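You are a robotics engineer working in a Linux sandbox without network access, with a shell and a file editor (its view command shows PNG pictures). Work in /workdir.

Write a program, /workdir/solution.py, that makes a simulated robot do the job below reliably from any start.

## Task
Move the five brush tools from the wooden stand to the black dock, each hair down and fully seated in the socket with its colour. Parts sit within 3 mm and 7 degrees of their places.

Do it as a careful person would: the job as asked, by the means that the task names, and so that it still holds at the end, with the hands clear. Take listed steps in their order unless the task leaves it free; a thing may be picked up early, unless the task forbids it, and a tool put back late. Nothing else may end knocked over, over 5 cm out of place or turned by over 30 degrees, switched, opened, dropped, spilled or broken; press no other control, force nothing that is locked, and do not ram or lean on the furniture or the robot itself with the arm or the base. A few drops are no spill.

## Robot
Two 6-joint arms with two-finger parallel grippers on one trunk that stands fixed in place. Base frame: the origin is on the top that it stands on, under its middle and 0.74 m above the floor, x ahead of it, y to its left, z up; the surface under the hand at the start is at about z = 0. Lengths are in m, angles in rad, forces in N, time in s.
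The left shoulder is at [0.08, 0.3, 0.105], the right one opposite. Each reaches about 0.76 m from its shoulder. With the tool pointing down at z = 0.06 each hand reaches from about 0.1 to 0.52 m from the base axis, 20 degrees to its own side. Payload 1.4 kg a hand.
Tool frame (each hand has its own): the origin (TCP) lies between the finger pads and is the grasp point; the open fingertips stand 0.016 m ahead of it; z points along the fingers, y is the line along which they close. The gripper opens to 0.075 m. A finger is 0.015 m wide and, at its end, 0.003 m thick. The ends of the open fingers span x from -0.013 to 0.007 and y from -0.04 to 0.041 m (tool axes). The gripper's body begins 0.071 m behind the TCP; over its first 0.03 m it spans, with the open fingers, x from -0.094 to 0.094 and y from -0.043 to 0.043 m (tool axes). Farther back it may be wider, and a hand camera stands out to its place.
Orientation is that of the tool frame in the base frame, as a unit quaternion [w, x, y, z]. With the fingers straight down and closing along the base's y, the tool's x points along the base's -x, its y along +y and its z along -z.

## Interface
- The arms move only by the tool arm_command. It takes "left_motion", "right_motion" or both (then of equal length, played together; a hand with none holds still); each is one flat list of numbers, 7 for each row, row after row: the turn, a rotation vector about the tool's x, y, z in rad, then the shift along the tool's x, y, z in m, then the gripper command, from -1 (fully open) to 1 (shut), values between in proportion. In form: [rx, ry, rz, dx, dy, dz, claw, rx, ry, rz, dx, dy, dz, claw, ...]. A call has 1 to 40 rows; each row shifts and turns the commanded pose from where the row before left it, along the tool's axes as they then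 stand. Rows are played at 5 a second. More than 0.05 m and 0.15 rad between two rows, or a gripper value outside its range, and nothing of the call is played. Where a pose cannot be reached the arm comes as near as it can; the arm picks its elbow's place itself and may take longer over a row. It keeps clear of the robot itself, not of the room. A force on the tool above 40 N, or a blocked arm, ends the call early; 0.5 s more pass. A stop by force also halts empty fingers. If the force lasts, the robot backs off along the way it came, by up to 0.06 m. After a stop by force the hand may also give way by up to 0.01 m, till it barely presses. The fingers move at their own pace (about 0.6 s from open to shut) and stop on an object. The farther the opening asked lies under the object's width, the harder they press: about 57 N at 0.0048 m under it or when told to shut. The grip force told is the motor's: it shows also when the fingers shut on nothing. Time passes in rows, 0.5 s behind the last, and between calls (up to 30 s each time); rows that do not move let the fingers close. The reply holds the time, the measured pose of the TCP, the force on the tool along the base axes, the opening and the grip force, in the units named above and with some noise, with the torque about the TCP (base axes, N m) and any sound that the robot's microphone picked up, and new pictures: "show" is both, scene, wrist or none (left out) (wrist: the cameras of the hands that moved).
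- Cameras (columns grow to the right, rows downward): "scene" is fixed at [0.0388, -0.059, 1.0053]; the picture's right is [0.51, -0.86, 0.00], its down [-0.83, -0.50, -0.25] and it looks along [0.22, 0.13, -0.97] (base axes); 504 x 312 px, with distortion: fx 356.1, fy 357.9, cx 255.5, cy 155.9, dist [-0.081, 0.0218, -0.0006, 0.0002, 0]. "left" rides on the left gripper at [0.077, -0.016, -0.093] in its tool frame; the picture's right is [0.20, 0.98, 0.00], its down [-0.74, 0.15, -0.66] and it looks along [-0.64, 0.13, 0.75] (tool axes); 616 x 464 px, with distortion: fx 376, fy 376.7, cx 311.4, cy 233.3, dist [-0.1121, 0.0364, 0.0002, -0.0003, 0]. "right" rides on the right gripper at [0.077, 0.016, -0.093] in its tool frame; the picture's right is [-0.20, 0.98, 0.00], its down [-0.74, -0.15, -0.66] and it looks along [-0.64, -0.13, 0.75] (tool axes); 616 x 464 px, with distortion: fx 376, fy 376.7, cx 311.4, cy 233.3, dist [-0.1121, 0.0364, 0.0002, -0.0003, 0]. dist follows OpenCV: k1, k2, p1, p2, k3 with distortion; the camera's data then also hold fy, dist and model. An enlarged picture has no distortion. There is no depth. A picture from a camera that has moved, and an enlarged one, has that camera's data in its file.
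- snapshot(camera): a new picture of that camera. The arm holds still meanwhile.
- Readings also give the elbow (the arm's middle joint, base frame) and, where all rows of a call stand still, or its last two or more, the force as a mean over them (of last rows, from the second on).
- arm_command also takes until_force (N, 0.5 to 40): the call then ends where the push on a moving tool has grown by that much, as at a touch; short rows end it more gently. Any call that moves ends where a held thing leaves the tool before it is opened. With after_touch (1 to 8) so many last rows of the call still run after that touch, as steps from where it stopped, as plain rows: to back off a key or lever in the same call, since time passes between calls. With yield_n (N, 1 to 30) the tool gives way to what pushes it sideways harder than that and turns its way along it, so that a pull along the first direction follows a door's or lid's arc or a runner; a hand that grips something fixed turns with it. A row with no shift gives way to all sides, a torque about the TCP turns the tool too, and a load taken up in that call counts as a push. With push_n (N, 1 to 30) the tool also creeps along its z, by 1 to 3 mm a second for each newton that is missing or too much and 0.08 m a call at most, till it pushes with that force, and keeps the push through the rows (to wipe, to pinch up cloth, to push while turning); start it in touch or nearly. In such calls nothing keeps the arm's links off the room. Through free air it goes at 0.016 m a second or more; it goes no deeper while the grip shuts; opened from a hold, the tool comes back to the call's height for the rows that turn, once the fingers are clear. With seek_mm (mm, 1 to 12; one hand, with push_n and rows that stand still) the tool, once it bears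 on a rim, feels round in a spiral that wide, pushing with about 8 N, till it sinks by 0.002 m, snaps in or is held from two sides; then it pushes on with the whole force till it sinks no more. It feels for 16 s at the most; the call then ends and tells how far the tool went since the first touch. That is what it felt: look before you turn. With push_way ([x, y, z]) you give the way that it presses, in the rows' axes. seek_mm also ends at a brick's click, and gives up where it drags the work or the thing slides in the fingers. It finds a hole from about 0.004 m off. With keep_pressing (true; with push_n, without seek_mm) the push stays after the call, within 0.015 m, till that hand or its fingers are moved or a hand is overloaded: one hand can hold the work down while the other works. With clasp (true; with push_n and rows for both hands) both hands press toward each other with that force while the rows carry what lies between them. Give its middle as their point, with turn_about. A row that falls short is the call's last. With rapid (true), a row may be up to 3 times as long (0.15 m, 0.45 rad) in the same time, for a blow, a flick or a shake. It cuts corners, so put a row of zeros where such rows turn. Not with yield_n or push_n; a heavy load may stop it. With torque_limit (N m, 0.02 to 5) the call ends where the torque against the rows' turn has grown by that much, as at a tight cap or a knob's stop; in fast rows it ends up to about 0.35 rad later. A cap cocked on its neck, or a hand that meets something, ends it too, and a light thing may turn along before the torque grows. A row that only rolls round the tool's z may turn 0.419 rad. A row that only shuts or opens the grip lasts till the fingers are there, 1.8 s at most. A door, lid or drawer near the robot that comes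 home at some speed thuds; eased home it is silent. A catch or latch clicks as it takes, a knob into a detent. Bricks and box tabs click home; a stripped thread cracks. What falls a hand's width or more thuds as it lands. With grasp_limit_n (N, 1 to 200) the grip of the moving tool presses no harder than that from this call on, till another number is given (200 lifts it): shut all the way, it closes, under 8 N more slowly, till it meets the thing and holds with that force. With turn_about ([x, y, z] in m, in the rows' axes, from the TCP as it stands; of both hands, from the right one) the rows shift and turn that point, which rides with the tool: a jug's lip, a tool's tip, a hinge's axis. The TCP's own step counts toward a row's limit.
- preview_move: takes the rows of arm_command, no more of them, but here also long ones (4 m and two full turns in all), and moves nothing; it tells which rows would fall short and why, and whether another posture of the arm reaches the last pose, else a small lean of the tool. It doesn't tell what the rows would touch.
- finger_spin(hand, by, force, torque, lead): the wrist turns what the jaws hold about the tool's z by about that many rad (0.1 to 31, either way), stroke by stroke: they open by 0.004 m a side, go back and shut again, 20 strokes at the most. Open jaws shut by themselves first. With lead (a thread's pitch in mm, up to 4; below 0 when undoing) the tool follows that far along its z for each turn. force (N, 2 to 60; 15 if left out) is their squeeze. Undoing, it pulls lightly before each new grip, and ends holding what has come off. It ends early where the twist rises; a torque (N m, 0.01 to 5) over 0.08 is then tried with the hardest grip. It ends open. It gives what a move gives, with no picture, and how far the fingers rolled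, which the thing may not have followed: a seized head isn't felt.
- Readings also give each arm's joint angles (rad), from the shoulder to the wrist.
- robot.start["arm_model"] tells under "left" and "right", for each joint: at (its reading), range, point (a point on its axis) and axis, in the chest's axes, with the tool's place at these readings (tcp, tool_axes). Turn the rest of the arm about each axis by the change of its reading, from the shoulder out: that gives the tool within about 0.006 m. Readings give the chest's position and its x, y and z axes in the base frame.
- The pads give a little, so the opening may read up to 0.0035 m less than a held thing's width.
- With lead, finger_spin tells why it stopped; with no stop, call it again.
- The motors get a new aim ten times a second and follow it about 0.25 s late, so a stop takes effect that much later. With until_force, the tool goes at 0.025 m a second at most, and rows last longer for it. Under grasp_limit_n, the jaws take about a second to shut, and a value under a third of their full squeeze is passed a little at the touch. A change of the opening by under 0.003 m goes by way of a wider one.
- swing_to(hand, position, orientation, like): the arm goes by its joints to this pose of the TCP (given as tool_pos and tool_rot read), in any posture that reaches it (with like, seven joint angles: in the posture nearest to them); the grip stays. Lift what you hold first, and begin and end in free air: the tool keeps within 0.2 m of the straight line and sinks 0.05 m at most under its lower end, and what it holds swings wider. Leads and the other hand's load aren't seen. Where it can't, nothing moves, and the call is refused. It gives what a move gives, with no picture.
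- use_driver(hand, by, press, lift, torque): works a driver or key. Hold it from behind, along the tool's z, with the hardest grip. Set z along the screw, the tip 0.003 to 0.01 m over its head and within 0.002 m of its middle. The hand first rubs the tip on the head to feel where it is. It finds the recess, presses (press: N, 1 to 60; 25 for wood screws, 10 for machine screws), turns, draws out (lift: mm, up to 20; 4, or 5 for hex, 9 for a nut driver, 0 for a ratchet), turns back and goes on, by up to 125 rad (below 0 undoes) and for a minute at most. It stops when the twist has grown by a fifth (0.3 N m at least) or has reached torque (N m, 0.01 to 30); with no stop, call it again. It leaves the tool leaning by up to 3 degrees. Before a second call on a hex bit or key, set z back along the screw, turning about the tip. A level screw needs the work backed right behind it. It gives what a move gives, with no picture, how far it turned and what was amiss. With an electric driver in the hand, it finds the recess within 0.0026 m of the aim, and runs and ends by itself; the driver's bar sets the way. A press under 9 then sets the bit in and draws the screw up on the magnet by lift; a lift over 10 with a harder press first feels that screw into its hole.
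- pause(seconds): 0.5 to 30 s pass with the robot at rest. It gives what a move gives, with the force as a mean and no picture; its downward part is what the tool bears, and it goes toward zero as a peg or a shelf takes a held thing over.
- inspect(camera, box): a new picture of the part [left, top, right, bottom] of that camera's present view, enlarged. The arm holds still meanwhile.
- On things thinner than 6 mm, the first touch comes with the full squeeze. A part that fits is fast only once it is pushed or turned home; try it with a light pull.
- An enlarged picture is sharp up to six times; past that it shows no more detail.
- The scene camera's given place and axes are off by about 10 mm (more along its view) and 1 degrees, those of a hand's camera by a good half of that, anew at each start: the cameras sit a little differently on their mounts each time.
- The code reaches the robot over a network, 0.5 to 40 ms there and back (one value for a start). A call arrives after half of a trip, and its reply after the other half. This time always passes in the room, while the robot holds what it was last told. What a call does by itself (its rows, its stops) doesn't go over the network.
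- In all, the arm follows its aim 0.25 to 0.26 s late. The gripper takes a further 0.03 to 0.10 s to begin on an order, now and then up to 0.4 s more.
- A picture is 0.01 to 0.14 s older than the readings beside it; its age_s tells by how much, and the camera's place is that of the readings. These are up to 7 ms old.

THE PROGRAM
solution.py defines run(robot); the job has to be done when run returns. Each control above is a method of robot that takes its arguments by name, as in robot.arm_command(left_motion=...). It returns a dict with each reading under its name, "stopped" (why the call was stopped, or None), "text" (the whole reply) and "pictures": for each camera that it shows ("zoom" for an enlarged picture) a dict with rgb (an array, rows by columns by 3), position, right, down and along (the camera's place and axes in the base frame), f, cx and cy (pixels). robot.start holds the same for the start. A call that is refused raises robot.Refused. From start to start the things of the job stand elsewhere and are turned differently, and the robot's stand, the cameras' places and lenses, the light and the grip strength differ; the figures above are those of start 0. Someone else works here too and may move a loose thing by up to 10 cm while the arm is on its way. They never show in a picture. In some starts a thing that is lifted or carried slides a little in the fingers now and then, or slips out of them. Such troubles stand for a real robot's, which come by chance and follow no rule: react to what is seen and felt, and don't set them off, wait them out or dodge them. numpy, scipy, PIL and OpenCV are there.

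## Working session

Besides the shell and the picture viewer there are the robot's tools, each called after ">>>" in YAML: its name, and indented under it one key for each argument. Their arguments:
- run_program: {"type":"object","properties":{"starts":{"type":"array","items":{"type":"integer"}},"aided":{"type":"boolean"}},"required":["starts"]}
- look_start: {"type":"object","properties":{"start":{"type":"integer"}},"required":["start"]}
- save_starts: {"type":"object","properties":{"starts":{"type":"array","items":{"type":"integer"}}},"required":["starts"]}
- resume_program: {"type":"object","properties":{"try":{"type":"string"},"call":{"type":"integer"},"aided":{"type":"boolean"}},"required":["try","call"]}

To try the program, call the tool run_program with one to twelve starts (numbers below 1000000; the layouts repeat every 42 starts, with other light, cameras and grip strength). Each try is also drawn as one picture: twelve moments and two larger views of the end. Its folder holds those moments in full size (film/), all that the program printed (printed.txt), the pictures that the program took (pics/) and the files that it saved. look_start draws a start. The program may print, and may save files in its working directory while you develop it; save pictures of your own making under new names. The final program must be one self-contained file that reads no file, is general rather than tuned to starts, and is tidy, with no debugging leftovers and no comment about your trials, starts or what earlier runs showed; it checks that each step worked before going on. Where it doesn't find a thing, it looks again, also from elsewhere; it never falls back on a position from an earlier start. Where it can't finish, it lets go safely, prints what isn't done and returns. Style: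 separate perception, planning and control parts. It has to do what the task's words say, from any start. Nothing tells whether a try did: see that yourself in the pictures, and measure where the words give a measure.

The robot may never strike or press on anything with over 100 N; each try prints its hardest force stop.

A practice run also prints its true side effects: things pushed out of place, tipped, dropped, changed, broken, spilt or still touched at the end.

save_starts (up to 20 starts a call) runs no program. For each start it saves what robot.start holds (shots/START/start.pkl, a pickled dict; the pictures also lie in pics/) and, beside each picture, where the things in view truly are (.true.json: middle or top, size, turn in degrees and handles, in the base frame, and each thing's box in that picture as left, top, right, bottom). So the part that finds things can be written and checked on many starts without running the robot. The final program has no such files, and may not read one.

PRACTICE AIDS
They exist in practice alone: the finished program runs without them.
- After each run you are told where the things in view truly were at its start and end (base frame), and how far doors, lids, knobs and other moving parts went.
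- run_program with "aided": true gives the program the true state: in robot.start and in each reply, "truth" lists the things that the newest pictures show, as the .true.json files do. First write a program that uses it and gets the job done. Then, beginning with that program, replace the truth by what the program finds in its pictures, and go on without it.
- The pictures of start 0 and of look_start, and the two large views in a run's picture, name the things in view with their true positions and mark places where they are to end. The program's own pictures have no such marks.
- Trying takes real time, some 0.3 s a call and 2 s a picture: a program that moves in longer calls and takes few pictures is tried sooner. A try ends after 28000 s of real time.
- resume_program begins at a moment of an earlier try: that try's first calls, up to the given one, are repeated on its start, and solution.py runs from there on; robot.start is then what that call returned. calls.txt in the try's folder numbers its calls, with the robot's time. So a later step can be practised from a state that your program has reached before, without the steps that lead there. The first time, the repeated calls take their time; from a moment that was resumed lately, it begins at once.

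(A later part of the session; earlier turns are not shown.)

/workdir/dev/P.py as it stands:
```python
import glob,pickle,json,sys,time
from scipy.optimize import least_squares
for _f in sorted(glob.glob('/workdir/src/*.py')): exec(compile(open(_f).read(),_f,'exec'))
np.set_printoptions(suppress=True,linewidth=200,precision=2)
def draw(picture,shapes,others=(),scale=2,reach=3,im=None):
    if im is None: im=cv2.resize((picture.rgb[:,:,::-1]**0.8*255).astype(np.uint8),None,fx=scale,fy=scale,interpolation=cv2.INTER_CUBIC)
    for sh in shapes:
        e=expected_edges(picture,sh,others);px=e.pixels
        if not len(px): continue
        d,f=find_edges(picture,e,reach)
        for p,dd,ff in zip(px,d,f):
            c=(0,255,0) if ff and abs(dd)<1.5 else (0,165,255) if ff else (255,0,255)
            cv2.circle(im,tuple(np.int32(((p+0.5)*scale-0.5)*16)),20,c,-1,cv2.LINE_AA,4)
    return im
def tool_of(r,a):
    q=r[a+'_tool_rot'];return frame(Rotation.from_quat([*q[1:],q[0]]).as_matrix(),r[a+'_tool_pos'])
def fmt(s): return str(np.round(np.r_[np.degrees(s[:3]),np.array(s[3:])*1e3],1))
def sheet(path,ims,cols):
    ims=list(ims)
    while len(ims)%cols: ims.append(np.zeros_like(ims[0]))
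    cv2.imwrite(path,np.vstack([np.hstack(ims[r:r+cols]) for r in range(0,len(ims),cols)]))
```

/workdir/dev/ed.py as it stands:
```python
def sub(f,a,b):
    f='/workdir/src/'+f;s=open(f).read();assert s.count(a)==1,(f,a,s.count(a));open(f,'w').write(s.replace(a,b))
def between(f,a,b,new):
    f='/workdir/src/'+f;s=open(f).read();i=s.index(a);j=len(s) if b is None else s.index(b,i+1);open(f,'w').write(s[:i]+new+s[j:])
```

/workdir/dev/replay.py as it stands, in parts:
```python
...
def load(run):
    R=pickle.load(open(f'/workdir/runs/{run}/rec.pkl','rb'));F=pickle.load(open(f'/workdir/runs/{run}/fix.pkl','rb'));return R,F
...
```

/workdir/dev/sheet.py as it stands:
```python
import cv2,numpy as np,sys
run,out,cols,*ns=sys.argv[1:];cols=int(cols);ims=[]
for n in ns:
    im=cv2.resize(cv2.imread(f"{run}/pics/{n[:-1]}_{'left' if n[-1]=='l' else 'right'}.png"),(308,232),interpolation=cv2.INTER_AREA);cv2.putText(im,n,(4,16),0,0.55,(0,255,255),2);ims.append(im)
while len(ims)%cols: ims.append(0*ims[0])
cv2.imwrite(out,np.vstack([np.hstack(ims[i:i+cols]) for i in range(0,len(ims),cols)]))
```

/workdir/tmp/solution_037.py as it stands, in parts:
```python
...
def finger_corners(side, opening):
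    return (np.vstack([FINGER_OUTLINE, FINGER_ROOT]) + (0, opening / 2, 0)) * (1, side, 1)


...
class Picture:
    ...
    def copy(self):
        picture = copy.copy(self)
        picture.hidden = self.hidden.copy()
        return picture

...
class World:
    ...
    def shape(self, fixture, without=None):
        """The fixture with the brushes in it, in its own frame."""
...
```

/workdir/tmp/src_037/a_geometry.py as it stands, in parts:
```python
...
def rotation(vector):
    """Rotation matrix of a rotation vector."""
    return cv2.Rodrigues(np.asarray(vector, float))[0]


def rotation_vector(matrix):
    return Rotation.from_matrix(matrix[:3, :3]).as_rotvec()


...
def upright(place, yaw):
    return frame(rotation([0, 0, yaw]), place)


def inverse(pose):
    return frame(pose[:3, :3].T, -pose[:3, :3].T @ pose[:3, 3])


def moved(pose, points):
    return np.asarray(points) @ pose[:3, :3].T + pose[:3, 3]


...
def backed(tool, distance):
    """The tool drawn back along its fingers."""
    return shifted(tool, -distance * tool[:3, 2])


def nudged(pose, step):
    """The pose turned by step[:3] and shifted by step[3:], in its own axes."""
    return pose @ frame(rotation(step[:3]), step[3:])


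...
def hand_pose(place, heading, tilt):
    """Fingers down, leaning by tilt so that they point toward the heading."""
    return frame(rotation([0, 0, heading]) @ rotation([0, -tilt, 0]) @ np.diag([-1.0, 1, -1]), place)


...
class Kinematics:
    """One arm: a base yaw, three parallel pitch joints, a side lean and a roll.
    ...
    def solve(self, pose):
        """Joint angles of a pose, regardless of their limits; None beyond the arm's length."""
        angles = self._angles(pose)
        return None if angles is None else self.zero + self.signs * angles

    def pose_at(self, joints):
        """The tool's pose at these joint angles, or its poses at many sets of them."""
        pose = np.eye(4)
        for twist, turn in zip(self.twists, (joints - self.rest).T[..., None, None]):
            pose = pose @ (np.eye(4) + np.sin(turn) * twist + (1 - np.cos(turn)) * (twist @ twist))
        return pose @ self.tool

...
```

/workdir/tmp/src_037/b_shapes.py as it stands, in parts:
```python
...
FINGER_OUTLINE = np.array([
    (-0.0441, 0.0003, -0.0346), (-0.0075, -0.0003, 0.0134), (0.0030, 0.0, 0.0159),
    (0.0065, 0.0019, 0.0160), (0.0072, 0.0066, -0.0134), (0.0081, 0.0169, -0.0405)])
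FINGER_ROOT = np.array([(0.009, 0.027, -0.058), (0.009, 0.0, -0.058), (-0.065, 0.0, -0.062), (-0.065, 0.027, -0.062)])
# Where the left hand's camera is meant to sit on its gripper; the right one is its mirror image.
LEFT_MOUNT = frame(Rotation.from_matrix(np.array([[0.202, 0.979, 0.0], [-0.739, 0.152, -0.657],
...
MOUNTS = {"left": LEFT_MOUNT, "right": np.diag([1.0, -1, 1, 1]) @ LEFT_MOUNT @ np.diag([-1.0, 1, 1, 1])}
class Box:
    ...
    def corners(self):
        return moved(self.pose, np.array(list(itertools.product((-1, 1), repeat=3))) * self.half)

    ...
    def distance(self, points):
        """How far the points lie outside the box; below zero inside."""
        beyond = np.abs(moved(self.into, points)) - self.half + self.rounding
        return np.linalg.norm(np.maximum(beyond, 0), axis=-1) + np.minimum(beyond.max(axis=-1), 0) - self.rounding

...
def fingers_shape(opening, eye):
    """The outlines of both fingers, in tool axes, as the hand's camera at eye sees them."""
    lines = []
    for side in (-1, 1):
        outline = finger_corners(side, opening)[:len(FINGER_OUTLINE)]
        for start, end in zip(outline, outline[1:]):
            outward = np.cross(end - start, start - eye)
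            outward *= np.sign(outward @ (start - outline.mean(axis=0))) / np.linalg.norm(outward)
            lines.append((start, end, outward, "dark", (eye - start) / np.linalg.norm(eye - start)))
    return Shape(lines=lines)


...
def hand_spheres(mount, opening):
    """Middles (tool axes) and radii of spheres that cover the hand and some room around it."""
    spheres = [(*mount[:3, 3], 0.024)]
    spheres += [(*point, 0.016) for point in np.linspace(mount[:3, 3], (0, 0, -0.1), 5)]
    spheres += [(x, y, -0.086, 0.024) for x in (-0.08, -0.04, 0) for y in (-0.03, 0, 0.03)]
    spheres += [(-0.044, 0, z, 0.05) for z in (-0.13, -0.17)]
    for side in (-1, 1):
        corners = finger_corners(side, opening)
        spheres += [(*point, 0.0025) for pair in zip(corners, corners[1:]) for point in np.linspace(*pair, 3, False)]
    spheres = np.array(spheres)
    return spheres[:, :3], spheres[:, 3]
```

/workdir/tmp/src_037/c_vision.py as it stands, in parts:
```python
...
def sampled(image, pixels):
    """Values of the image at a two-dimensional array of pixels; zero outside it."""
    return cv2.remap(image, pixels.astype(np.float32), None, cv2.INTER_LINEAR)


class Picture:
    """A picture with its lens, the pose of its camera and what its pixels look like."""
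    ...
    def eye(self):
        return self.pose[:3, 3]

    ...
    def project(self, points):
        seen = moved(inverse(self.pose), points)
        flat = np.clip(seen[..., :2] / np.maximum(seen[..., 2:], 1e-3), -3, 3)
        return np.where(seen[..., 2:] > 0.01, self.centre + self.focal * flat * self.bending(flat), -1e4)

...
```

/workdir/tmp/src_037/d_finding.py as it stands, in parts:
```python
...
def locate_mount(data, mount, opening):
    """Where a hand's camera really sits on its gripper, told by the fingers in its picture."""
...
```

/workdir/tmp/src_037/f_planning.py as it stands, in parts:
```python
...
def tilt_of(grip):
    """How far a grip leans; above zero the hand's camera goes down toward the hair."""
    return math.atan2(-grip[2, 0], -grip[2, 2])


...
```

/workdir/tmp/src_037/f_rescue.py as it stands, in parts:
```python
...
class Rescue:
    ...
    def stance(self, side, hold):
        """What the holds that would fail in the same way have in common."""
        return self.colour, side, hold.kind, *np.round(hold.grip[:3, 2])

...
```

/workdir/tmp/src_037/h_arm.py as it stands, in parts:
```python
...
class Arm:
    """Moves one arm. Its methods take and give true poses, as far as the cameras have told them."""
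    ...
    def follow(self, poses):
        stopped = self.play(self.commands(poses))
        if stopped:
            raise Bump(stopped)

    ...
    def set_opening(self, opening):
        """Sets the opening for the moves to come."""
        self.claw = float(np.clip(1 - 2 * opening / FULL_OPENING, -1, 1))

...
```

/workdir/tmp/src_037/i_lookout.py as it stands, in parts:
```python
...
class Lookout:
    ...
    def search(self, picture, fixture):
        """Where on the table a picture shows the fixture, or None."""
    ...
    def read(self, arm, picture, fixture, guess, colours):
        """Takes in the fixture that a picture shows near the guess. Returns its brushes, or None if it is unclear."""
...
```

View /workdir/runs/043_start77003/at_stop.png

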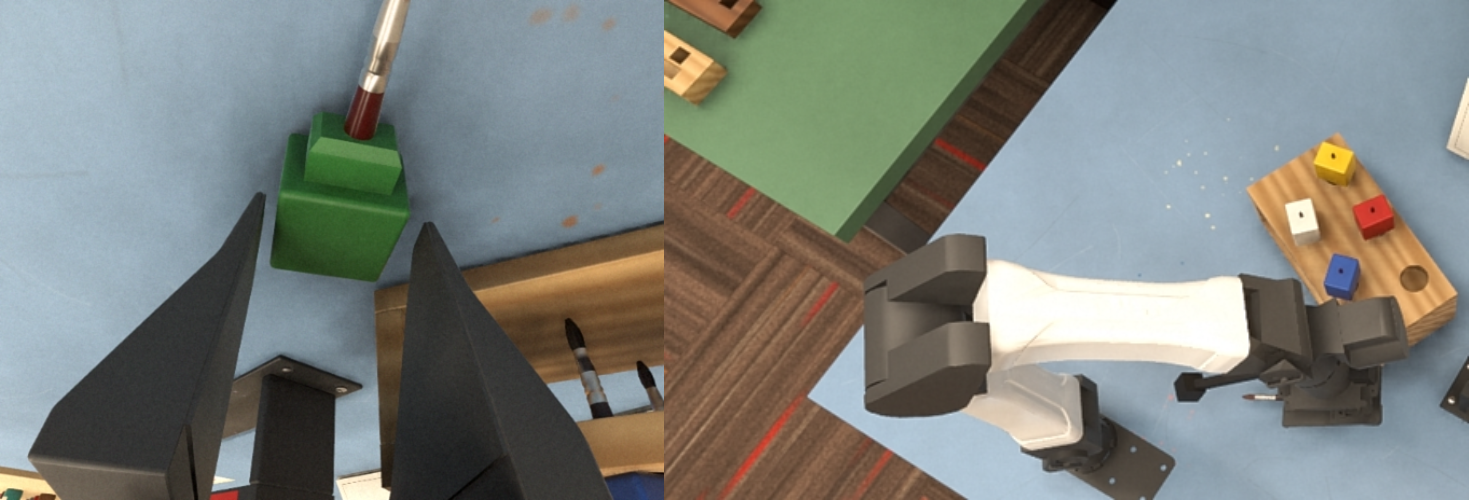

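```bash
cd /workdir/dev && export OMP_NUM_THREADS=1 OPENBLAS_NUM_THREADS=1 && cat > t40.py <<'EOF'
from P import *
R=pickle.load(open('/workdir/runs/042_start77003/rec.pkl','rb'))
st=R[0][2];K=Kinematics(st['arm_model']['left'],np.array(st['chest position']))
np.set_printoptions(precision=4)
for n in(39,40,42,60):
    name,k,r=R[n];a=tool_of(R[n-1][2],'left');rows=np.array(k['left_motion']).reshape(-1,7)
    print(n,name,'from',K.solve(a),'to',K.solve(tool_of(r,'left')));print('  ',r['text'].split('\n')[-1][:200] if r['stopped'] else '')
    p=a
    for row in rows:
        for s in range(3):
            q=nudged(p,row[:6]/3);d=K.solve(q)-K.solve(p);p=q;print('     z %.4f dq'%p[2,3],d)
j=K.solve(tool_of(R[42][2],'left'));T=K.pose_at(j)
J=np.array([np.r_[(K.pose_at(j+1e-5*e)[:3,3]-T[:3,3]),rotation_vector(K.pose_at(j+1e-5*e)[:3,:3]@T[:3,:3].T)] for e in np.eye(6)]).T/1e-5
print('force per Nm of each joint');print(np.linalg.inv(J.T)[:3].T.round(1))
print([l for l in R[42][2]['text'].split('\n') if 'force' in l or 'stop' in l])
EOF
python t40.py
```

```text
Traceback (most recent call last):
  File "/workdir/dev/t40.py", line 6, in <module>
    name,k,r=R[n];a=tool_of(R[n-1][2],'left');rows=np.array(k['left_motion']).reshape(-1,7)
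                    ~~~~~~~^^^^^^^^^^^^^^^^^^
  File "/workdir/dev/P.py", line 16, in tool_of
    q=r[a+'_tool_rot'];return frame(Rotation.from_quat([*q[1:],q[0]]).as_matrix(),r[a+'_tool_pos'])
      ~^^^^^^^^^^^^^^^
KeyError: 'left_tool_rot'
```

```bash
cd /workdir/dev && sed -i "s/a=tool_of(R\[n-1\]\[2\],'left')/a=tool_of(next(x[2] for x in R[n-1::-1] if 'left_tool_rot' in x[2]),'left')/" t40.py && python t40.py
```

```text
39 arm_command from [ 0.8079 -0.079   1.9698  1.1294  1.5184 -0.2437] to [ 0.8213 -0.0145  2.0951  0.9364  1.5247 -0.235 ]
   
     z 0.0999 dq [-0.0012  0.007   0.0098 -0.017  -0.0011 -0.0022]
     z 0.0958 dq [-0.0012  0.0073  0.0096 -0.017  -0.0011 -0.0021]
     z 0.0917 dq [-0.0012  0.0076  0.0093 -0.017  -0.0011 -0.0021]
     z 0.0864 dq [ 0.0022  0.0062  0.0152 -0.0215  0.0008  0.0016]
     z 0.0812 dq [ 0.0022  0.0067  0.0148 -0.0216  0.0008  0.0016]
     z 0.0759 dq [ 0.0021  0.0071  0.0144 -0.0216  0.0008  0.0016]
     z 0.0706 dq [ 0.0021  0.0076  0.014  -0.0216  0.0008  0.0016]
     z 0.0654 dq [ 0.0021  0.008   0.0136 -0.0217  0.0008  0.0016]
     z 0.0601 dq [ 0.0021  0.0085  0.0132 -0.0217  0.0008  0.0015]
40 arm_command from [ 0.8213 -0.0145  2.0951  0.9364  1.5247 -0.235 ] to [ 0.8276 -0.0177  2.1045  0.9324  1.5267 -0.2306]
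   
     z 0.0574 dq [ 0.0012 -0.0004  0.0015 -0.0004  0.0002  0.0011]
     z 0.0572 dq [ 0.0012 -0.0004  0.0015 -0.0004  0.0002  0.0011]
     z 0.0569 dq [ 0.0012 -0.0004  0.0015 -0.0004  0.0002  0.0011]
42 arm_command from [ 0.8276 -0.0177  2.1045  0.9324  1.5267 -0.2306] to [ 0.8297  0.023   2.1537  0.8415  1.5382 -0.222 ]
   stopped in row 2 (left hand): the force on the tool changed by as much as was asked; the commanded pose now lies on the row's line, as far along as the tool got
     z 0.0507 dq [ 0.0006  0.0103  0.0124 -0.0236  0.0003  0.0007]
     z 0.0452 dq [ 0.0006  0.0108  0.0119 -0.0236  0.0003  0.0007]
     z 0.0398 dq [ 0.0005  0.0113  0.0115 -0.0236  0.0003  0.0007]
     z 0.0342 dq [ 0.0013  0.012   0.0114 -0.0234 -0.      0.0019]
     z 0.0286 dq [ 0.0013  0.0125  0.0109 -0.0234 -0.      0.0019]
     z 0.0230 dq [ 0.0013  0.013   0.0104 -0.0234 -0.      0.0019]
60 arm_command from [ 0.8266 -0.0126  2.0993  0.9375  1.5232 -0.227 ] to [ 0.8318  0.0292  2.1452  0.8479  1.5179 -0.2243]
   stopped in row 2 (left hand): the force on the tool changed by as much as was asked; the commanded pose now lies on the row's line, as far along as the tool got
     z 0.0507 dq [ 0.0006  0.0133  0.01   -0.0244 -0.0056 -0.0034]
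     z 0.0450 dq [ 0.0007  0.0138  0.0094 -0.0244 -0.0055 -0.0033]
     z 0.0394 dq [ 0.0008  0.0143  0.0089 -0.0243 -0.0055 -0.0032]
     z 0.0337 dq [ 0.0017  0.011   0.0124 -0.0242  0.0002  0.0009]
     z 0.0281 dq [ 0.0017  0.0115  0.0119 -0.0243  0.0002  0.0008]
     z 0.0225 dq [ 0.0017  0.0121  0.0114 -0.0243  0.0002  0.0008]
force per Nm of each joint
[[-2.7 -2.5 -0. ]
 [ 2.6 -2.7 -1.4]
 [-2.6  2.8 -2.8]
 [ 0.2  0.   4.2]
 [-0.3 -0.3  0. ]
 [-2.7 -2.5 -0. ]]
['left_wrist_force: [-0.7, 1.0, 0.2]', 'left_grip_force: 0.1', 'right_wrist_force: [0.3, -0.6, 0.3]', 'right_grip_force: 0.0', "stopped in row 2 (left hand): the force on the tool changed by as much as was asked; the commanded pose now lies on the row's line, as far along as the tool got"]
```

```bash
cd /workdir && cat > solution.py <<'EOF'
import numpy as np
def run(robot):
    claw=1-2*0.048/0.075
    for i in range(7):
        r=robot.arm_command(left_motion=[0,0,0,0,0,0.003,claw]+[0,0,0,0,0,0,claw]*3)
        print(r["left_tool_pos"],r["left_wrist_force"],r["left_wrist_torque"],r["stopped"])
EOF
```

```text
(no output)
```

>>> resume_program:
  try: "042_start77003"
  call: 112
  aided: true

```text
start 77003: the program ran to its end; ended at 293 s after 7 calls; force stops 1, the hardest at 50 N; side effects: drying stand is still touched; picture: runs/044_start77003/film.png
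truly, at the start (base frame, m): yellow brush tool middle [0.444, 0.204, 0.071], turned -80.0 degrees; blue brush tool middle [0.339, 0.13, 0.071], turned -165.0 degrees; red brush tool middle [0.413, 0.136, 0.071], turned -35.0 degrees; white brush tool middle [0.371, 0.197, 0.071], turned -135.0 degrees; green brush tool middle [0.381, 0.068, 0.071], turned -55.0 degrees; drying stand middle [0.384, 0.15, 0.041], turned -115.0 degrees; leaflet middle [0.666, -0.074, 0.133], turned -89.0 degrees
truly, at the end (base frame, m): yellow brush tool middle [0.444, 0.204, 0.071], turned -80.0 degrees; blue brush tool middle [0.339, 0.13, 0.071], turned -165.0 degrees; red brush tool middle [0.413, 0.136, 0.071], turned -35.0 degrees; white brush tool middle [0.371, 0.197, 0.071], turned -135.0 degrees; green brush tool middle [0.214, 0.131, 0.014], turned 30.0 degrees; drying stand middle [0.384, 0.15, 0.041], turned -115.0 degrees
[0.2313, 0.1192, 0.0341] [-3.4, 2.3, 6.1] [-0.21, -0.5, 0.09] None
[0.231, 0.119, 0.0336] [-3.3, 1.2, 12.0] [-0.41, -0.91, 0.06] None
[0.231, 0.1191, 0.033] [-5.9, 3.0, 18.7] [-0.62, -1.39, 0.07] None
[0.231, 0.1193, 0.0304] [-6.9, 2.5, 21.7] [-0.7, -1.64, 0.04] None
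[0.2311, 0.1194, 0.0292] [-10.4, 4.4, 28.1] [-0.98, -2.29, 0.04] None
[0.2302, 0.1207, 0.028] [-13.3, 5.1, 33.4] [-1.16, -2.62, 0.05] None
[0.2301, 0.1223, 0.0307] [-4.8, 1.5, 11.8] [-0.39, -0.99, -0.03] stopped in row 2 (left hand): the force on the tool passed its limit at 50 N (the readings are from after the stop); the commanded pose is now the measured one
```

```bash
cd /workdir && cp tmp/solution_037.py solution.py
```

```text
(no output)
```

```bash
cd /workdir && python dev/sheet.py runs/040_start77003 tmp/s.png 5 452r 455r 476r 480r 491r 494r 512r 524r 526r 528r 536r 539r 558r 565r 568r; cat dev/plantest.py | head -30; cat dev/rescuetest.py | head -50
```

```text
from P import *
s=pickle.load(open('/workdir/shots/0/start.pkl','rb'))
D=pickle.load(open('/workdir/tmp/dock0.pkl','rb'))
def truth(i): return {x['name'].split()[0]:x for f in glob.glob(f'/workdir/shots/{i}/pics/*.true.json') for x in json.load(open(f))['things']}
def world_of(i,shift=(0,0,0)):
    K={a:Kinematics(s['arm_model'][a],np.array(s['chest position'])) for a in('left','right')}
    for k in K.values(): k.calibrate(np.r_[np.radians([0,0,-0.5,-2,0,0]),np.zeros(6)])
    d=truth(i);w=World(K);w.labels=list(COLOURS);t=d['drying']
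    w.put('stand',upright([t['centre'][0]+shift[0],t['centre'][1]+shift[1],0],np.radians(t['yaw'])+shift[2]));w.put('dock',upright([D[i][1],D[i][2],0],-math.pi/2))
    for k,(c,y) in enumerate(zip(['yellow','red','green','white','blue'],[35,80,60,-20,-50])): w.seats[c]=Seat('stand',k,np.radians(y))
    return w,d
def leaf_dist(d,pts):
    l=d['leaflet'];p=moved(inverse(upright([*l['centre'][:2],0],np.radians(l['yaw']))),pts)
    n=np.array([0.265,0.0965]);n/=np.linalg.norm(n);a=(np.abs(p[:,1])-0.0965)*n[0]+p[:,2]*n[1];b=np.abs(p[:,0])-0.21
    return np.hypot(np.maximum(np.maximum(a,p[:,2]-0.265),0),np.maximum(b,0))
if __name__=='__main__':
  for i in range(int(sys.argv[1]),int(sys.argv[2])):
    w,d=world_of(i);out=[];t0=time.time();near=9
    for _ in range(15):
        m=Planner(w,MOUNTS,[]).next_move()
        if m is None: break
        src=w.seats[m.colour]
        for se in(src,m.target):
            mid,r=hand_spheres(MOUNTS[m.side],0.05);near=min(near,(leaf_dist(d,moved(w.seat_pose(se)@m.grip,mid))-r).min())
        w.seats[m.colour]=m.target;out.append('%s%s%d%s%s'%(m.colour[0],m.side[0].upper(),round(np.degrees(math.acos(-m.grip[2,2]))),'|-'[grip_across(m.grip)],'' if w.is_home(m.colour) else '@turn' if m.target[:2]==src[:2] else '>'+m.target.fixture[0]+str(m.target.index)))
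    print(i,'OK' if all(map(w.is_home,COLOURS)) else 'FAIL',len(out),' '.join(out),'leaf %.3f'%near,'%.0fs'%(time.time()-t0),flush=True)
from plantest import *
from multiprocessing import Pool
def one(k):
    rng=np.random.default_rng(k);i=k%42;w,d=world_of(i)
    order=rng.permutation(5);n=rng.integers(0,5)
    for j in order[:n]: w.seats[COLOURS[j]]=w.goal(COLOURS[j])
    c=COLOURS[order[n]];del w.seats[c];sol=w.solids()
    while 1:
        x,y=rng.normal((0.28,-0.05),(0.11,0.17));q=rng.integers(4);rot=Rotation.from_euler("zyz",(q*np.pi/2,np.pi/2,rng.uniform(0,6.28))).as_matrix()
        b=frame(rot,(x,y,BLOCK[q%2]/2));pts=np.vstack([bx.placed(b).corners() for bx in brush_shape(c).boxes])
        if x>0.07 and min(s_.distance(pts).min() for s_ in sol)>0 and leaf_dist(d,pts).min()>0 and min(np.hypot(x-.06,abs(y)-.3),np.hypot(x,y))>0.08: break
    t0=time.time();R=Rescue(Planner(w,MOUNTS,[]),c);t1=time.time();out=[];near=9;ok=False
    for _ in range(3):
        side,h=(R.choices(b,_+1)+[(None,None)])[0]
        if side is None: out.append('NONE');break
        mid,r=hand_spheres(MOUNTS[side],0.05);near=min(near,*[(leaf_dist(d,moved(backed(b@h.grip,bk),mid))-r).min() for bk in(0,.08)])
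        out.append('%s %s t%d c%.1f'%(side[0],h.kind,round(np.degrees(tilt_of(h.grip))),R.access(side,b,h)))
        cost,seat=R.planner.refuge(c,side,h.grip,-0.01)
        if seat: out.append('>%s %.1f'%(seat.fixture,cost));ok=True;break
        b=R.clearing(side,h)
        if b is None: out.append('NOCLEAR');break
        out.append('lay(%.2f,%.2f)'%(*b[:2,3],))
    return k,ok,'(%.2f,%.2f) gap %.3f'%(x,y,min(s_.distance(pts).min() for s_ in sol)),' '.join(out),'leaf %.3f'%near,'%.0f+%.0fs'%(t1-t0,time.time()-t1)
if __name__=='__main__':
    R=Pool(2).map(one,range(int(sys.argv[1]),int(sys.argv[2])),1)
    for r in R: print(*r)
    print(sum(r[1] for r in R),len(R))
```

View /workdir/tmp/s.png

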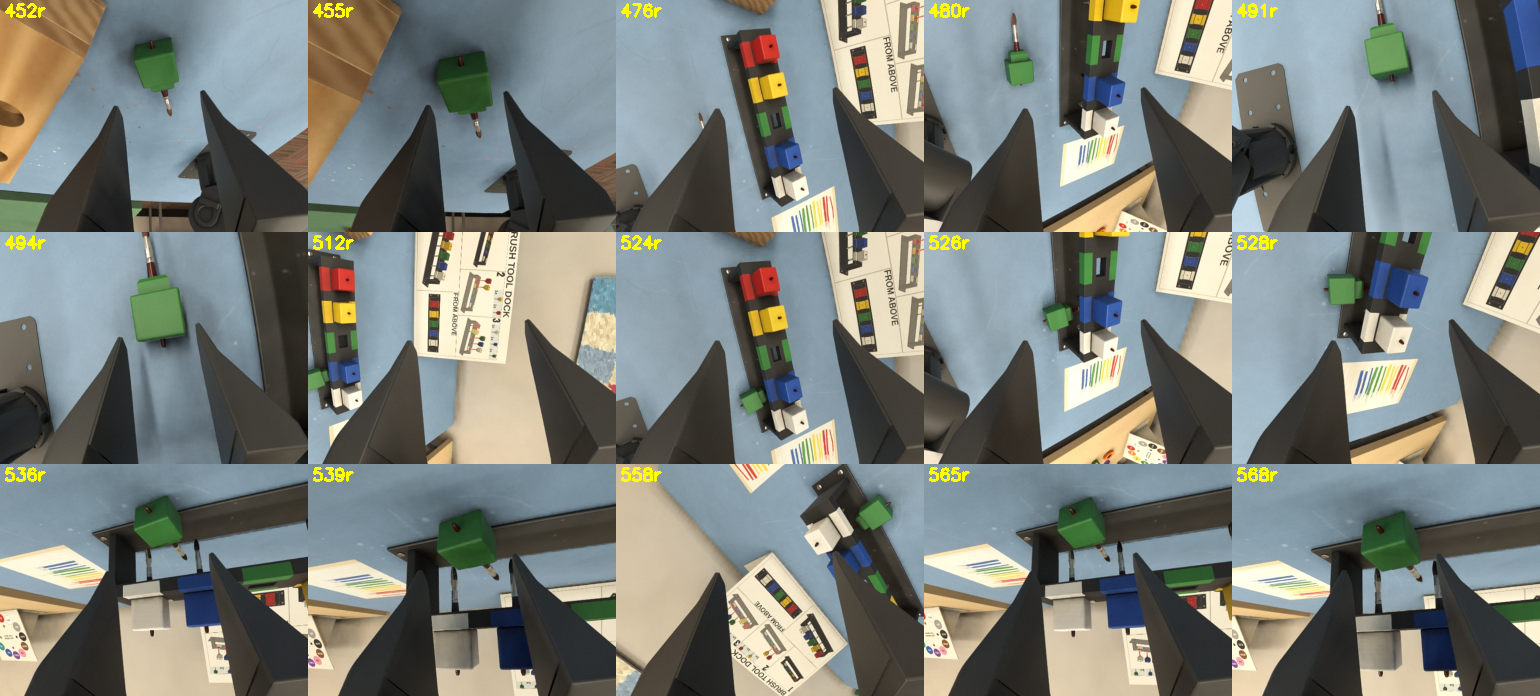

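```bash
cd /workdir/dev && export OMP_NUM_THREADS=1 OPENBLAS_NUM_THREADS=1 && cat > t41.py <<'EOF'
from P import *
import P
R=pickle.load(open('/workdir/runs/042_start77003/rec.pkl','rb'));F=pickle.load(open('/workdir/runs/042_start77003/fix.pkl','rb'))
np.set_printoptions(precision=4)
mount=MOUNTS['left']
for n in(41,59):
    f=[x for x in F if x[0]==n][-1];cam,others=f[1],f[5]
    data=R[n][2]['pictures']['left']
    first=next(x[2] for x in R[1:] if x[0]=='snapshot' and 'left' in x[2]['pictures'])
    mount=locate_mount(first['pictures']['left'],MOUNTS['left'],0.075).pose
    tool=cam@inverse(mount)
    before=tool_of(next(x[2] for x in R[n::-1] if 'left_tool_rot' in x[2]),'left')
    stop=tool@inverse(before)@tool_of(R[n+1][2],'left')
    top=others[0];c=top.corners();c=c[c[:,2]>0.08];c=c[np.argsort(np.linalg.norm(c-stop[:3,3],axis=1))]
    edge=moved(inverse(stop),np.linspace(c[0],c[0]+(c[2]-c[0])/np.linalg.norm(c[2]-c[0])*0.06,7))-(0,0.024,0)
    print(n,'stop',stop[:3,3]);print(edge)
    m,r=hand_spheres(mount,0.048);print('room by model',min((b.distance(moved(stop,m))-r).min() for b in others))
EOF
python t41.py
```

```text
41 stop [0.2377 0.1094 0.036 ]
[[-0.0664  0.0037 -0.0347]
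 [-0.0607  0.0119 -0.0356]
 [-0.0551  0.0201 -0.0365]
 [-0.0494  0.0283 -0.0374]
 [-0.0437  0.0365 -0.0383]
 [-0.038   0.0447 -0.0392]
 [-0.0324  0.0529 -0.0401]]
room by model 0.017407917306200147
59 stop [0.2354 0.1062 0.0364]
[[-0.0646  0.0068 -0.0351]
 [-0.0588  0.0149 -0.0362]
 [-0.0531  0.023  -0.0373]
 [-0.0474  0.0312 -0.0383]
 [-0.0417  0.0393 -0.0394]
 [-0.036   0.0475 -0.0405]
 [-0.0303  0.0556 -0.0415]]
room by model 0.017593515974148658
```

```bash
cd /workdir && cat > solution.py <<'EOF'
import sys
sys.path.insert(0,'/workdir/dev')
from P import *
def run(robot):
    st=robot.start;sc=Picture(st['pictures']['scene']);out=[]
    K=Kinematics(st['arm_model']['right'],np.array(st['chest position']))
    place=np.array([0.45,-0.2,0.33]);up=sc.eye-place;up/=np.linalg.norm(up)
    z=np.array([1,0.25,0.]);z-=up*(z@up);z/=np.linalg.norm(z)
    robot.arm_command(right_motion=[0,0,0,0,0,-0.04,-0.28]*3)
    for name,roll in(('side',np.pi/2),('front',0),('slant',-2.0)):
        rot=np.array([up,np.cross(z,up),z]).T@rotation([0,0,roll]);q=Rotation.from_matrix(rot).as_quat()
        try: r=robot.swing_to(hand='right',position=[float(v) for v in place],orientation=[float(v) for v in (q[3],*q[:3])])
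        except robot.Refused as e: print(name,e);continue
        u,v=sc.project(place-0.05*z);box=[int(u-55),int(v-45),int(u+55),int(v+45)]
        d=robot.inspect(camera='scene',box=box)['pictures']['zoom'];out.append((name,tool_of(r,'right'),r['right_opening'],d))
    pickle.dump(out,open('fingers.pkl','wb'))
EOF
```

```text
(no output)
```

>>> run_program:
  starts: [0]
  aided: true

```text
start 0: the program ran to its end; ended at 1 s after 4 calls; force stops 0; side effects: none; picture: runs/045_start0/film.png
truly, at the start (base frame, m): yellow brush tool middle [0.316, 0.3, 0.071], turned -34.0 degrees; blue brush tool middle [0.297, 0.171, 0.071], turned -119.0 degrees; red brush tool middle [0.343, 0.229, 0.071], turned 11.0 degrees; white brush tool middle [0.27, 0.241, 0.071], turned -89.0 degrees; green brush tool middle [0.37, 0.159, 0.071], turned -9.0 degrees; drying stand middle [0.313, 0.217, 0.041], turned -69.0 degrees; leaflet middle [0.581, -0.053, 0.133], turned -95.0 degrees
truly, at the end (base frame, m): yellow brush tool middle [0.316, 0.3, 0.071], turned -34.0 degrees; blue brush tool middle [0.297, 0.171, 0.071], turned -119.0 degrees; red brush tool middle [0.343, 0.229, 0.071], turned 11.0 degrees; white brush tool middle [0.27, 0.241, 0.071], turned -89.0 degrees; green brush tool middle [0.37, 0.159, 0.071], turned -9.0 degrees; drying stand middle [0.313, 0.217, 0.041], turned -69.0 degrees; leaflet middle [0.581, -0.053, 0.133], turned -95.0 degrees
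side it found no way there; nothing moved
front it found no way there; nothing moved
slant it found no way there; nothing moved
```

```bash
cd /workdir && cp tmp/solution_037.py solution.py && cd dev && cat > t42.py <<'EOF'
from P import *
O=pickle.load(open(sorted(glob.glob('/workdir/runs/*/fingers.pkl'))[-1],'rb'));ims=[]
SH=eval(sys.argv[1]) if len(sys.argv)>1 else {}
for name,tool,op,d in O:
    p=Picture(d);im=(np.clip(p.rgb[:,:,::-1],0,1)**0.55*255).astype(np.uint8).copy();print(name,im.shape,op)
    sh=np.array(SH.get(name,(0,0)))
    for side in(-1,1):
        for q in p.project(moved(tool,finger_corners(side,op))): cv2.circle(im,tuple(np.int32(q+sh)),3,(0,0,255) if side>0 else (0,255,0),-1)
    if len(sys.argv)>2:
        m,r=hand_spheres(MOUNTS['right'],op)
        for q in p.project(moved(tool,m[r<0.01])): cv2.circle(im,tuple(np.int32(q+sh)),2,(0,255,255),-1)
    ims.append(cv2.resize(im,(620,round(620*im.shape[0]/im.shape[1]))))
h=min(i.shape[0] for i in ims);cv2.imwrite('/workdir/tmp/s.png',np.hstack([i[:h] for i in ims]))
EOF
python t42.py
```

```text
Traceback (most recent call last):
  File "/workdir/dev/t42.py", line 13, in <module>
    h=min(i.shape[0] for i in ims);cv2.imwrite('/workdir/tmp/s.png',np.hstack([i[:h] for i in ims]))
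ValueError: min() iterable argument is empty
```

View /workdir/tmp/s.png

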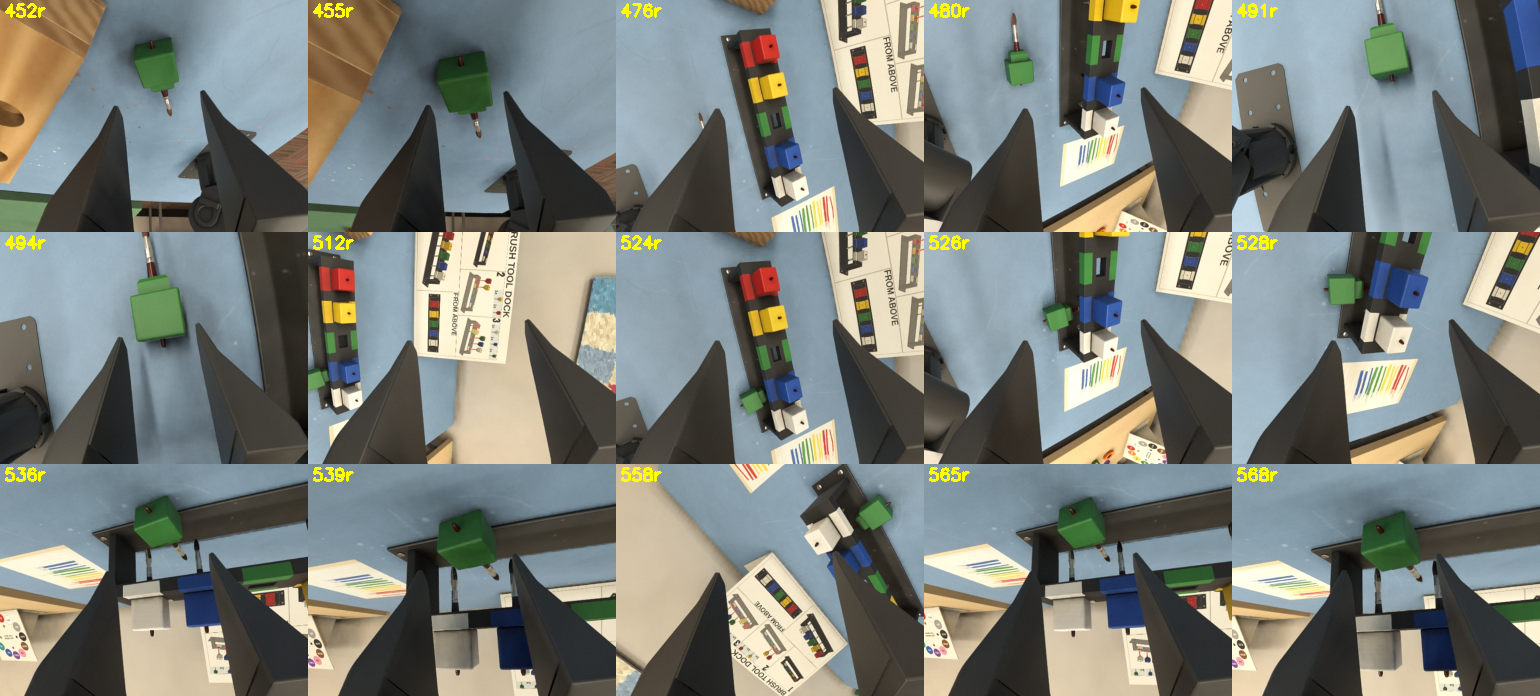

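```bash
cd /workdir && cat > solution.py <<'EOF'
import sys
sys.path.insert(0,'/workdir/dev')
from P import *
def run(robot):
    sc=Picture(robot.start['pictures']['scene']);out=[];arm=Arm(robot,'right');arm.set_opening(0.048)
    place=np.array([0.42,-0.2,0.4]);base=hand_pose(place,0.3,1.75)
    arm.follow([hand_pose((0.33,-0.27,0.3),0.1,0.6)])
    for name,roll in(('side',np.pi/2),('front',0),('other',-np.pi/2)):
        arm.follow([base@upright((0,0,0),roll)])
        u,v=sc.project(backed(arm.pose,0.05)[:3,3]);box=[int(u-55),int(max(0,v-45)),int(u+55),int(max(0,v-45)+90)]
        d=robot.inspect(camera='scene',box=box)['pictures']['zoom'];out.append((name,arm.read_pose,arm.opening,d))
    pickle.dump(out,open('fingers.pkl','wb'))
EOF
```

```text
(no output)
```

>>> run_program:
  starts: [0]
  aided: true

```text
start 0: the program ran to its end; ended at 12 s after 7 calls; force stops 0; side effects: none; picture: runs/046_start0/film.png
truly, at the start (base frame, m): yellow brush tool middle [0.316, 0.3, 0.071], turned -34.0 degrees; blue brush tool middle [0.297, 0.171, 0.071], turned -119.0 degrees; red brush tool middle [0.343, 0.229, 0.071], turned 11.0 degrees; white brush tool middle [0.27, 0.241, 0.071], turned -89.0 degrees; green brush tool middle [0.37, 0.159, 0.071], turned -9.0 degrees; drying stand middle [0.313, 0.217, 0.041], turned -69.0 degrees; leaflet middle [0.581, -0.053, 0.133], turned -95.0 degrees
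truly, at the end (base frame, m): yellow brush tool middle [0.316, 0.3, 0.071], turned -34.0 degrees; blue brush tool middle [0.297, 0.171, 0.071], turned -119.0 degrees; red brush tool middle [0.343, 0.229, 0.071], turned 11.0 degrees; white brush tool middle [0.27, 0.241, 0.071], turned -89.0 degrees; green brush tool middle [0.37, 0.159, 0.071], turned -9.0 degrees; drying stand middle [0.313, 0.217, 0.041], turned -69.0 degrees; leaflet middle [0.581, -0.053, 0.133], turned -95.0 degrees
```

```bash
cd /workdir && cp tmp/solution_037.py solution.py && cd dev && python t42.py
```

```text
side (313, 504, 3) 0.0481
front (313, 504, 3) 0.0481
other (313, 504, 3) 0.0481
```

View /workdir/tmp/s.png

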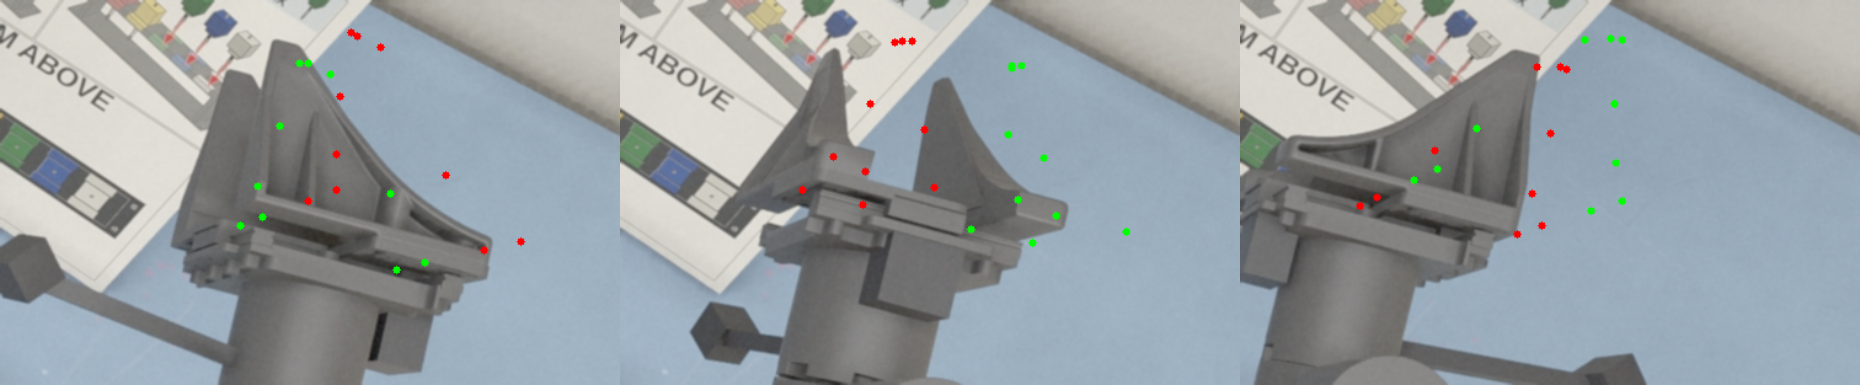

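```bash
cd /workdir/dev && cat > t43.py <<'EOF'
from P import *
O=pickle.load(open(sorted(glob.glob('/workdir/runs/*/fingers.pkl'))[-1],'rb'));ims=[]
def rect(p,tool,sh,f,us,vs):
    pts=np.array([[f(u,v) for u in us] for v in vs]);im=sampled(p.rgb,p.project(moved(tool,pts))+sh)
    im=(np.clip(im[:,:,::-1]*1.5,0,1)**0.7*255).astype(np.uint8).copy()
    for i,u in enumerate(us):
        if abs(u*100-round(u*100))<1e-4: im[:,i]=im[:,i]//2+np.uint8((0,0,120));cv2.putText(im,'%d'%round(u*1e3),(i+2,10),0,0.35,(0,0,255))
    for i,v in enumerate(vs):
        if abs(v*100-round(v*100))<1e-4: im[i]=im[i]//2+np.uint8((0,0,120));cv2.putText(im,'%d'%round(v*1e3),(2,i-2),0,0.35,(0,0,255))
    return im
zs=np.arange(0.03,-0.11,-0.00025);k=504/620
for (name,tool,op,d),tip in zip(O,[(277,40),(835,50),(1537,55)]):
    p=Picture(d);tip=(np.array(tip)-(620*len(ims),0))*k
    side=1 if name!='other' else -1
    sh=tip-p.project(moved(tool,(0.0055,side*(op/2+0.002),0.016)))
    if name=='front': ims.append(rect(p,tool,sh,lambda u,v:(0.008,u,v),np.arange(-0.08,0.06,0.00025),zs))
    else: ims.append(rect(p,tool,sh,lambda u,v:(u,side*(op/2+np.interp(-v,(-0.016,0.013,0.04,0.058),(0.002,0.007,0.017,0.022))),v),np.arange(-0.12,0.03,0.00025),zs))
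cv2.imwrite('/workdir/tmp/s.png',np.hstack(ims))
EOF
python t43.py
```

```text
(no output)
```

View /workdir/tmp/s.png

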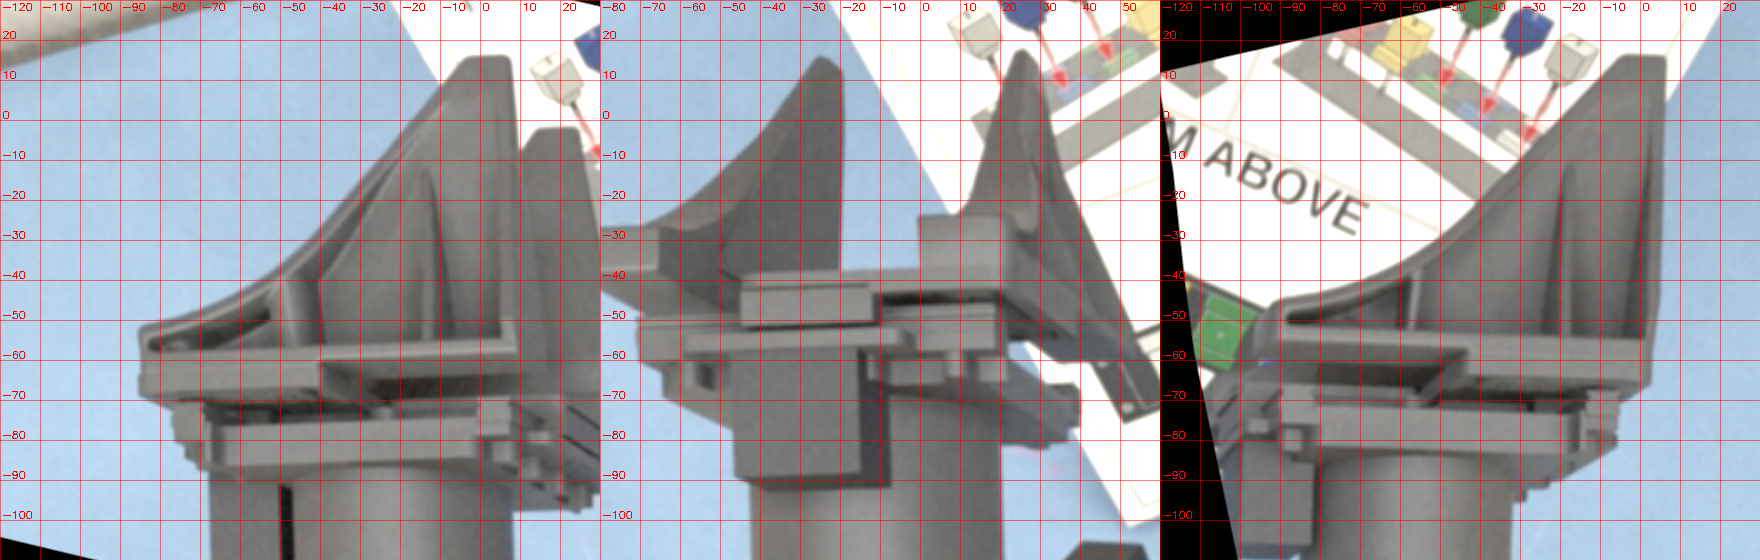

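```bash
cd /workdir/dev && export OMP_NUM_THREADS=1 OPENBLAS_NUM_THREADS=1 && python - <<'EOF'
import glob,re,collections
C=collections.defaultdict(lambda:[0,0])
for f in sorted(glob.glob('/workdir/runs/0[234]*/dbg.txt')):
    L=open(f).read().split('\n')
    for i,l in enumerate(L):
        m=re.search(r"\] TAKE \w+ \('(\w+)', (-?\d+)",l)
        if m:
            nxt=next((x for x in L[i+1:] if re.search(r'SETBACK|REFUGE|SET_DOWN',x)),'')
            C[m[1],int(m[2])]["way" in nxt]+=1
print(sorted(C.items()))
EOF
(python plantest.py 0 42 > /tmp/plan_old.txt &  python rescuetest.py 0 40 > /tmp/res_old.txt; wait); tail -1 /tmp/res_old.txt; grep -c OK /tmp/plan_old.txt
```

```text
[(('deep', -130), [1, 0]), (('deep', -110), [1, 0]), (('deep', -100), [1, 0]), (('deep', -90), [7, 1]), (('deep', -80), [5, 1]), (('deep', -70), [2, 1]), (('deep', -60), [1, 1]), (('deep', -50), [1, 1]), (('deep', -10), [1, 0]), (('deep', 10), [1, 0]), (('deep', 20), [3, 0]), (('deep', 30), [7, 0]), (('deep', 50), [34, 2]), (('deep', 60), [11, 2]), (('deep', 70), [18, 1]), (('deep', 80), [2, 0]), (('deep', 90), [13, 1]), (('deep', 100), [6, 4]), (('deep', 110), [2, 0]), (('deep', 120), [1, 0]), (('deep', 130), [1, 0]), (('ferrule', -120), [2, 0]), (('ferrule', -110), [2, 0]), (('ferrule', -100), [1, 0]), (('ferrule', -90), [7, 2]), (('ferrule', -80), [1, 4]), (('ferrule', -77), [0, 1]), (('ferrule', 100), [1, 0]), (('ferrule', 110), [2, 0]), (('ferrule', 111), [1, 0]), (('ferrule', 120), [1, 0]), (('shallow', -90), [13, 0]), (('shallow', -80), [5, 0]), (('shallow', -70), [2, 0]), (('shallow', -50), [1, 5]), (('shallow', -48), [0, 1]), (('shallow', -40), [1, 0]), (('shallow', 90), [9, 0]), (('shallow', 100), [4, 0]), (('shallow', 103), [1, 0]), (('shallow', 130), [1, 0])]
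40 40
42
```

```bash
cd /workdir/dev && export OMP_NUM_THREADS=1 OPENBLAS_NUM_THREADS=1 && cat > /tmp/e.py <<'EOF'
from ed import *
sub('b_shapes.py','''# Where the left hand's camera is meant''','''# The finger's back, which sweeps out like a sail where the hand's camera cannot see it; y is its thickness.
FINGER_BACK = np.array([(-0.0075, 0.002, 0.0134), (-0.045, 0.011, -0.031), (-0.06, 0.015, -0.04),
                        (-0.087, 0.02, -0.051), (-0.089, 0.02, -0.066)])
# Where the left hand's camera is meant''')
between('b_shapes.py','''    for side in (-1, 1):
        corners = finger_corners(side, opening)
''','''    spheres = np.array(spheres)''','''    for line in (np.vstack([FINGER_OUTLINE[1:], FINGER_ROOT[:2]]), FINGER_BACK, FINGER_BACK * (1, 0, 1)):
        for start, end in zip(line, line[1:]):
            points = np.linspace(start, end, math.ceil(math.dist(start, end) / 0.01), False)
            spheres += [(x, side * (y + opening / 2), z, 0.0025) for x, y, z in points for side in (-1, 1)]
''')
sub('f_rescue.py','''hold.kind, *np.round(hold.grip[:3, 2])''','''hold.kind, round(tilt_of(hold.grip) / 0.6)''')
EOF
python - < /tmp/e.py; python t41.py | grep room; python -c "
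from P import *
print(len(hand_spheres(MOUNTS['left'],0.048)[0]))"; (python plantest.py 0 42 > /tmp/plan_new.txt &  python rescuetest.py 0 40 > /tmp/res_new.txt; wait); tail -1 /tmp/res_new.txt; grep -c OK /tmp/plan_new.txt; diff <(sed 's/leaf.*//' /tmp/plan_old.txt) <(sed 's/leaf.*//' /tmp/plan_new.txt) | grep '^[<>]' | head -20;  diff <(sed 's/leaf.*//' /tmp/res_old.txt) <(sed 's/leaf.*//' /tmp/res_new.txt) | grep '^[<>]' | head -40
```

```text
room by model 0.0017387891050153416
room by model 0.0014407610124369135
99
Still running in the background as job /tmp/bash_jobs.1000/45975edb9efa (pid 12804).
```

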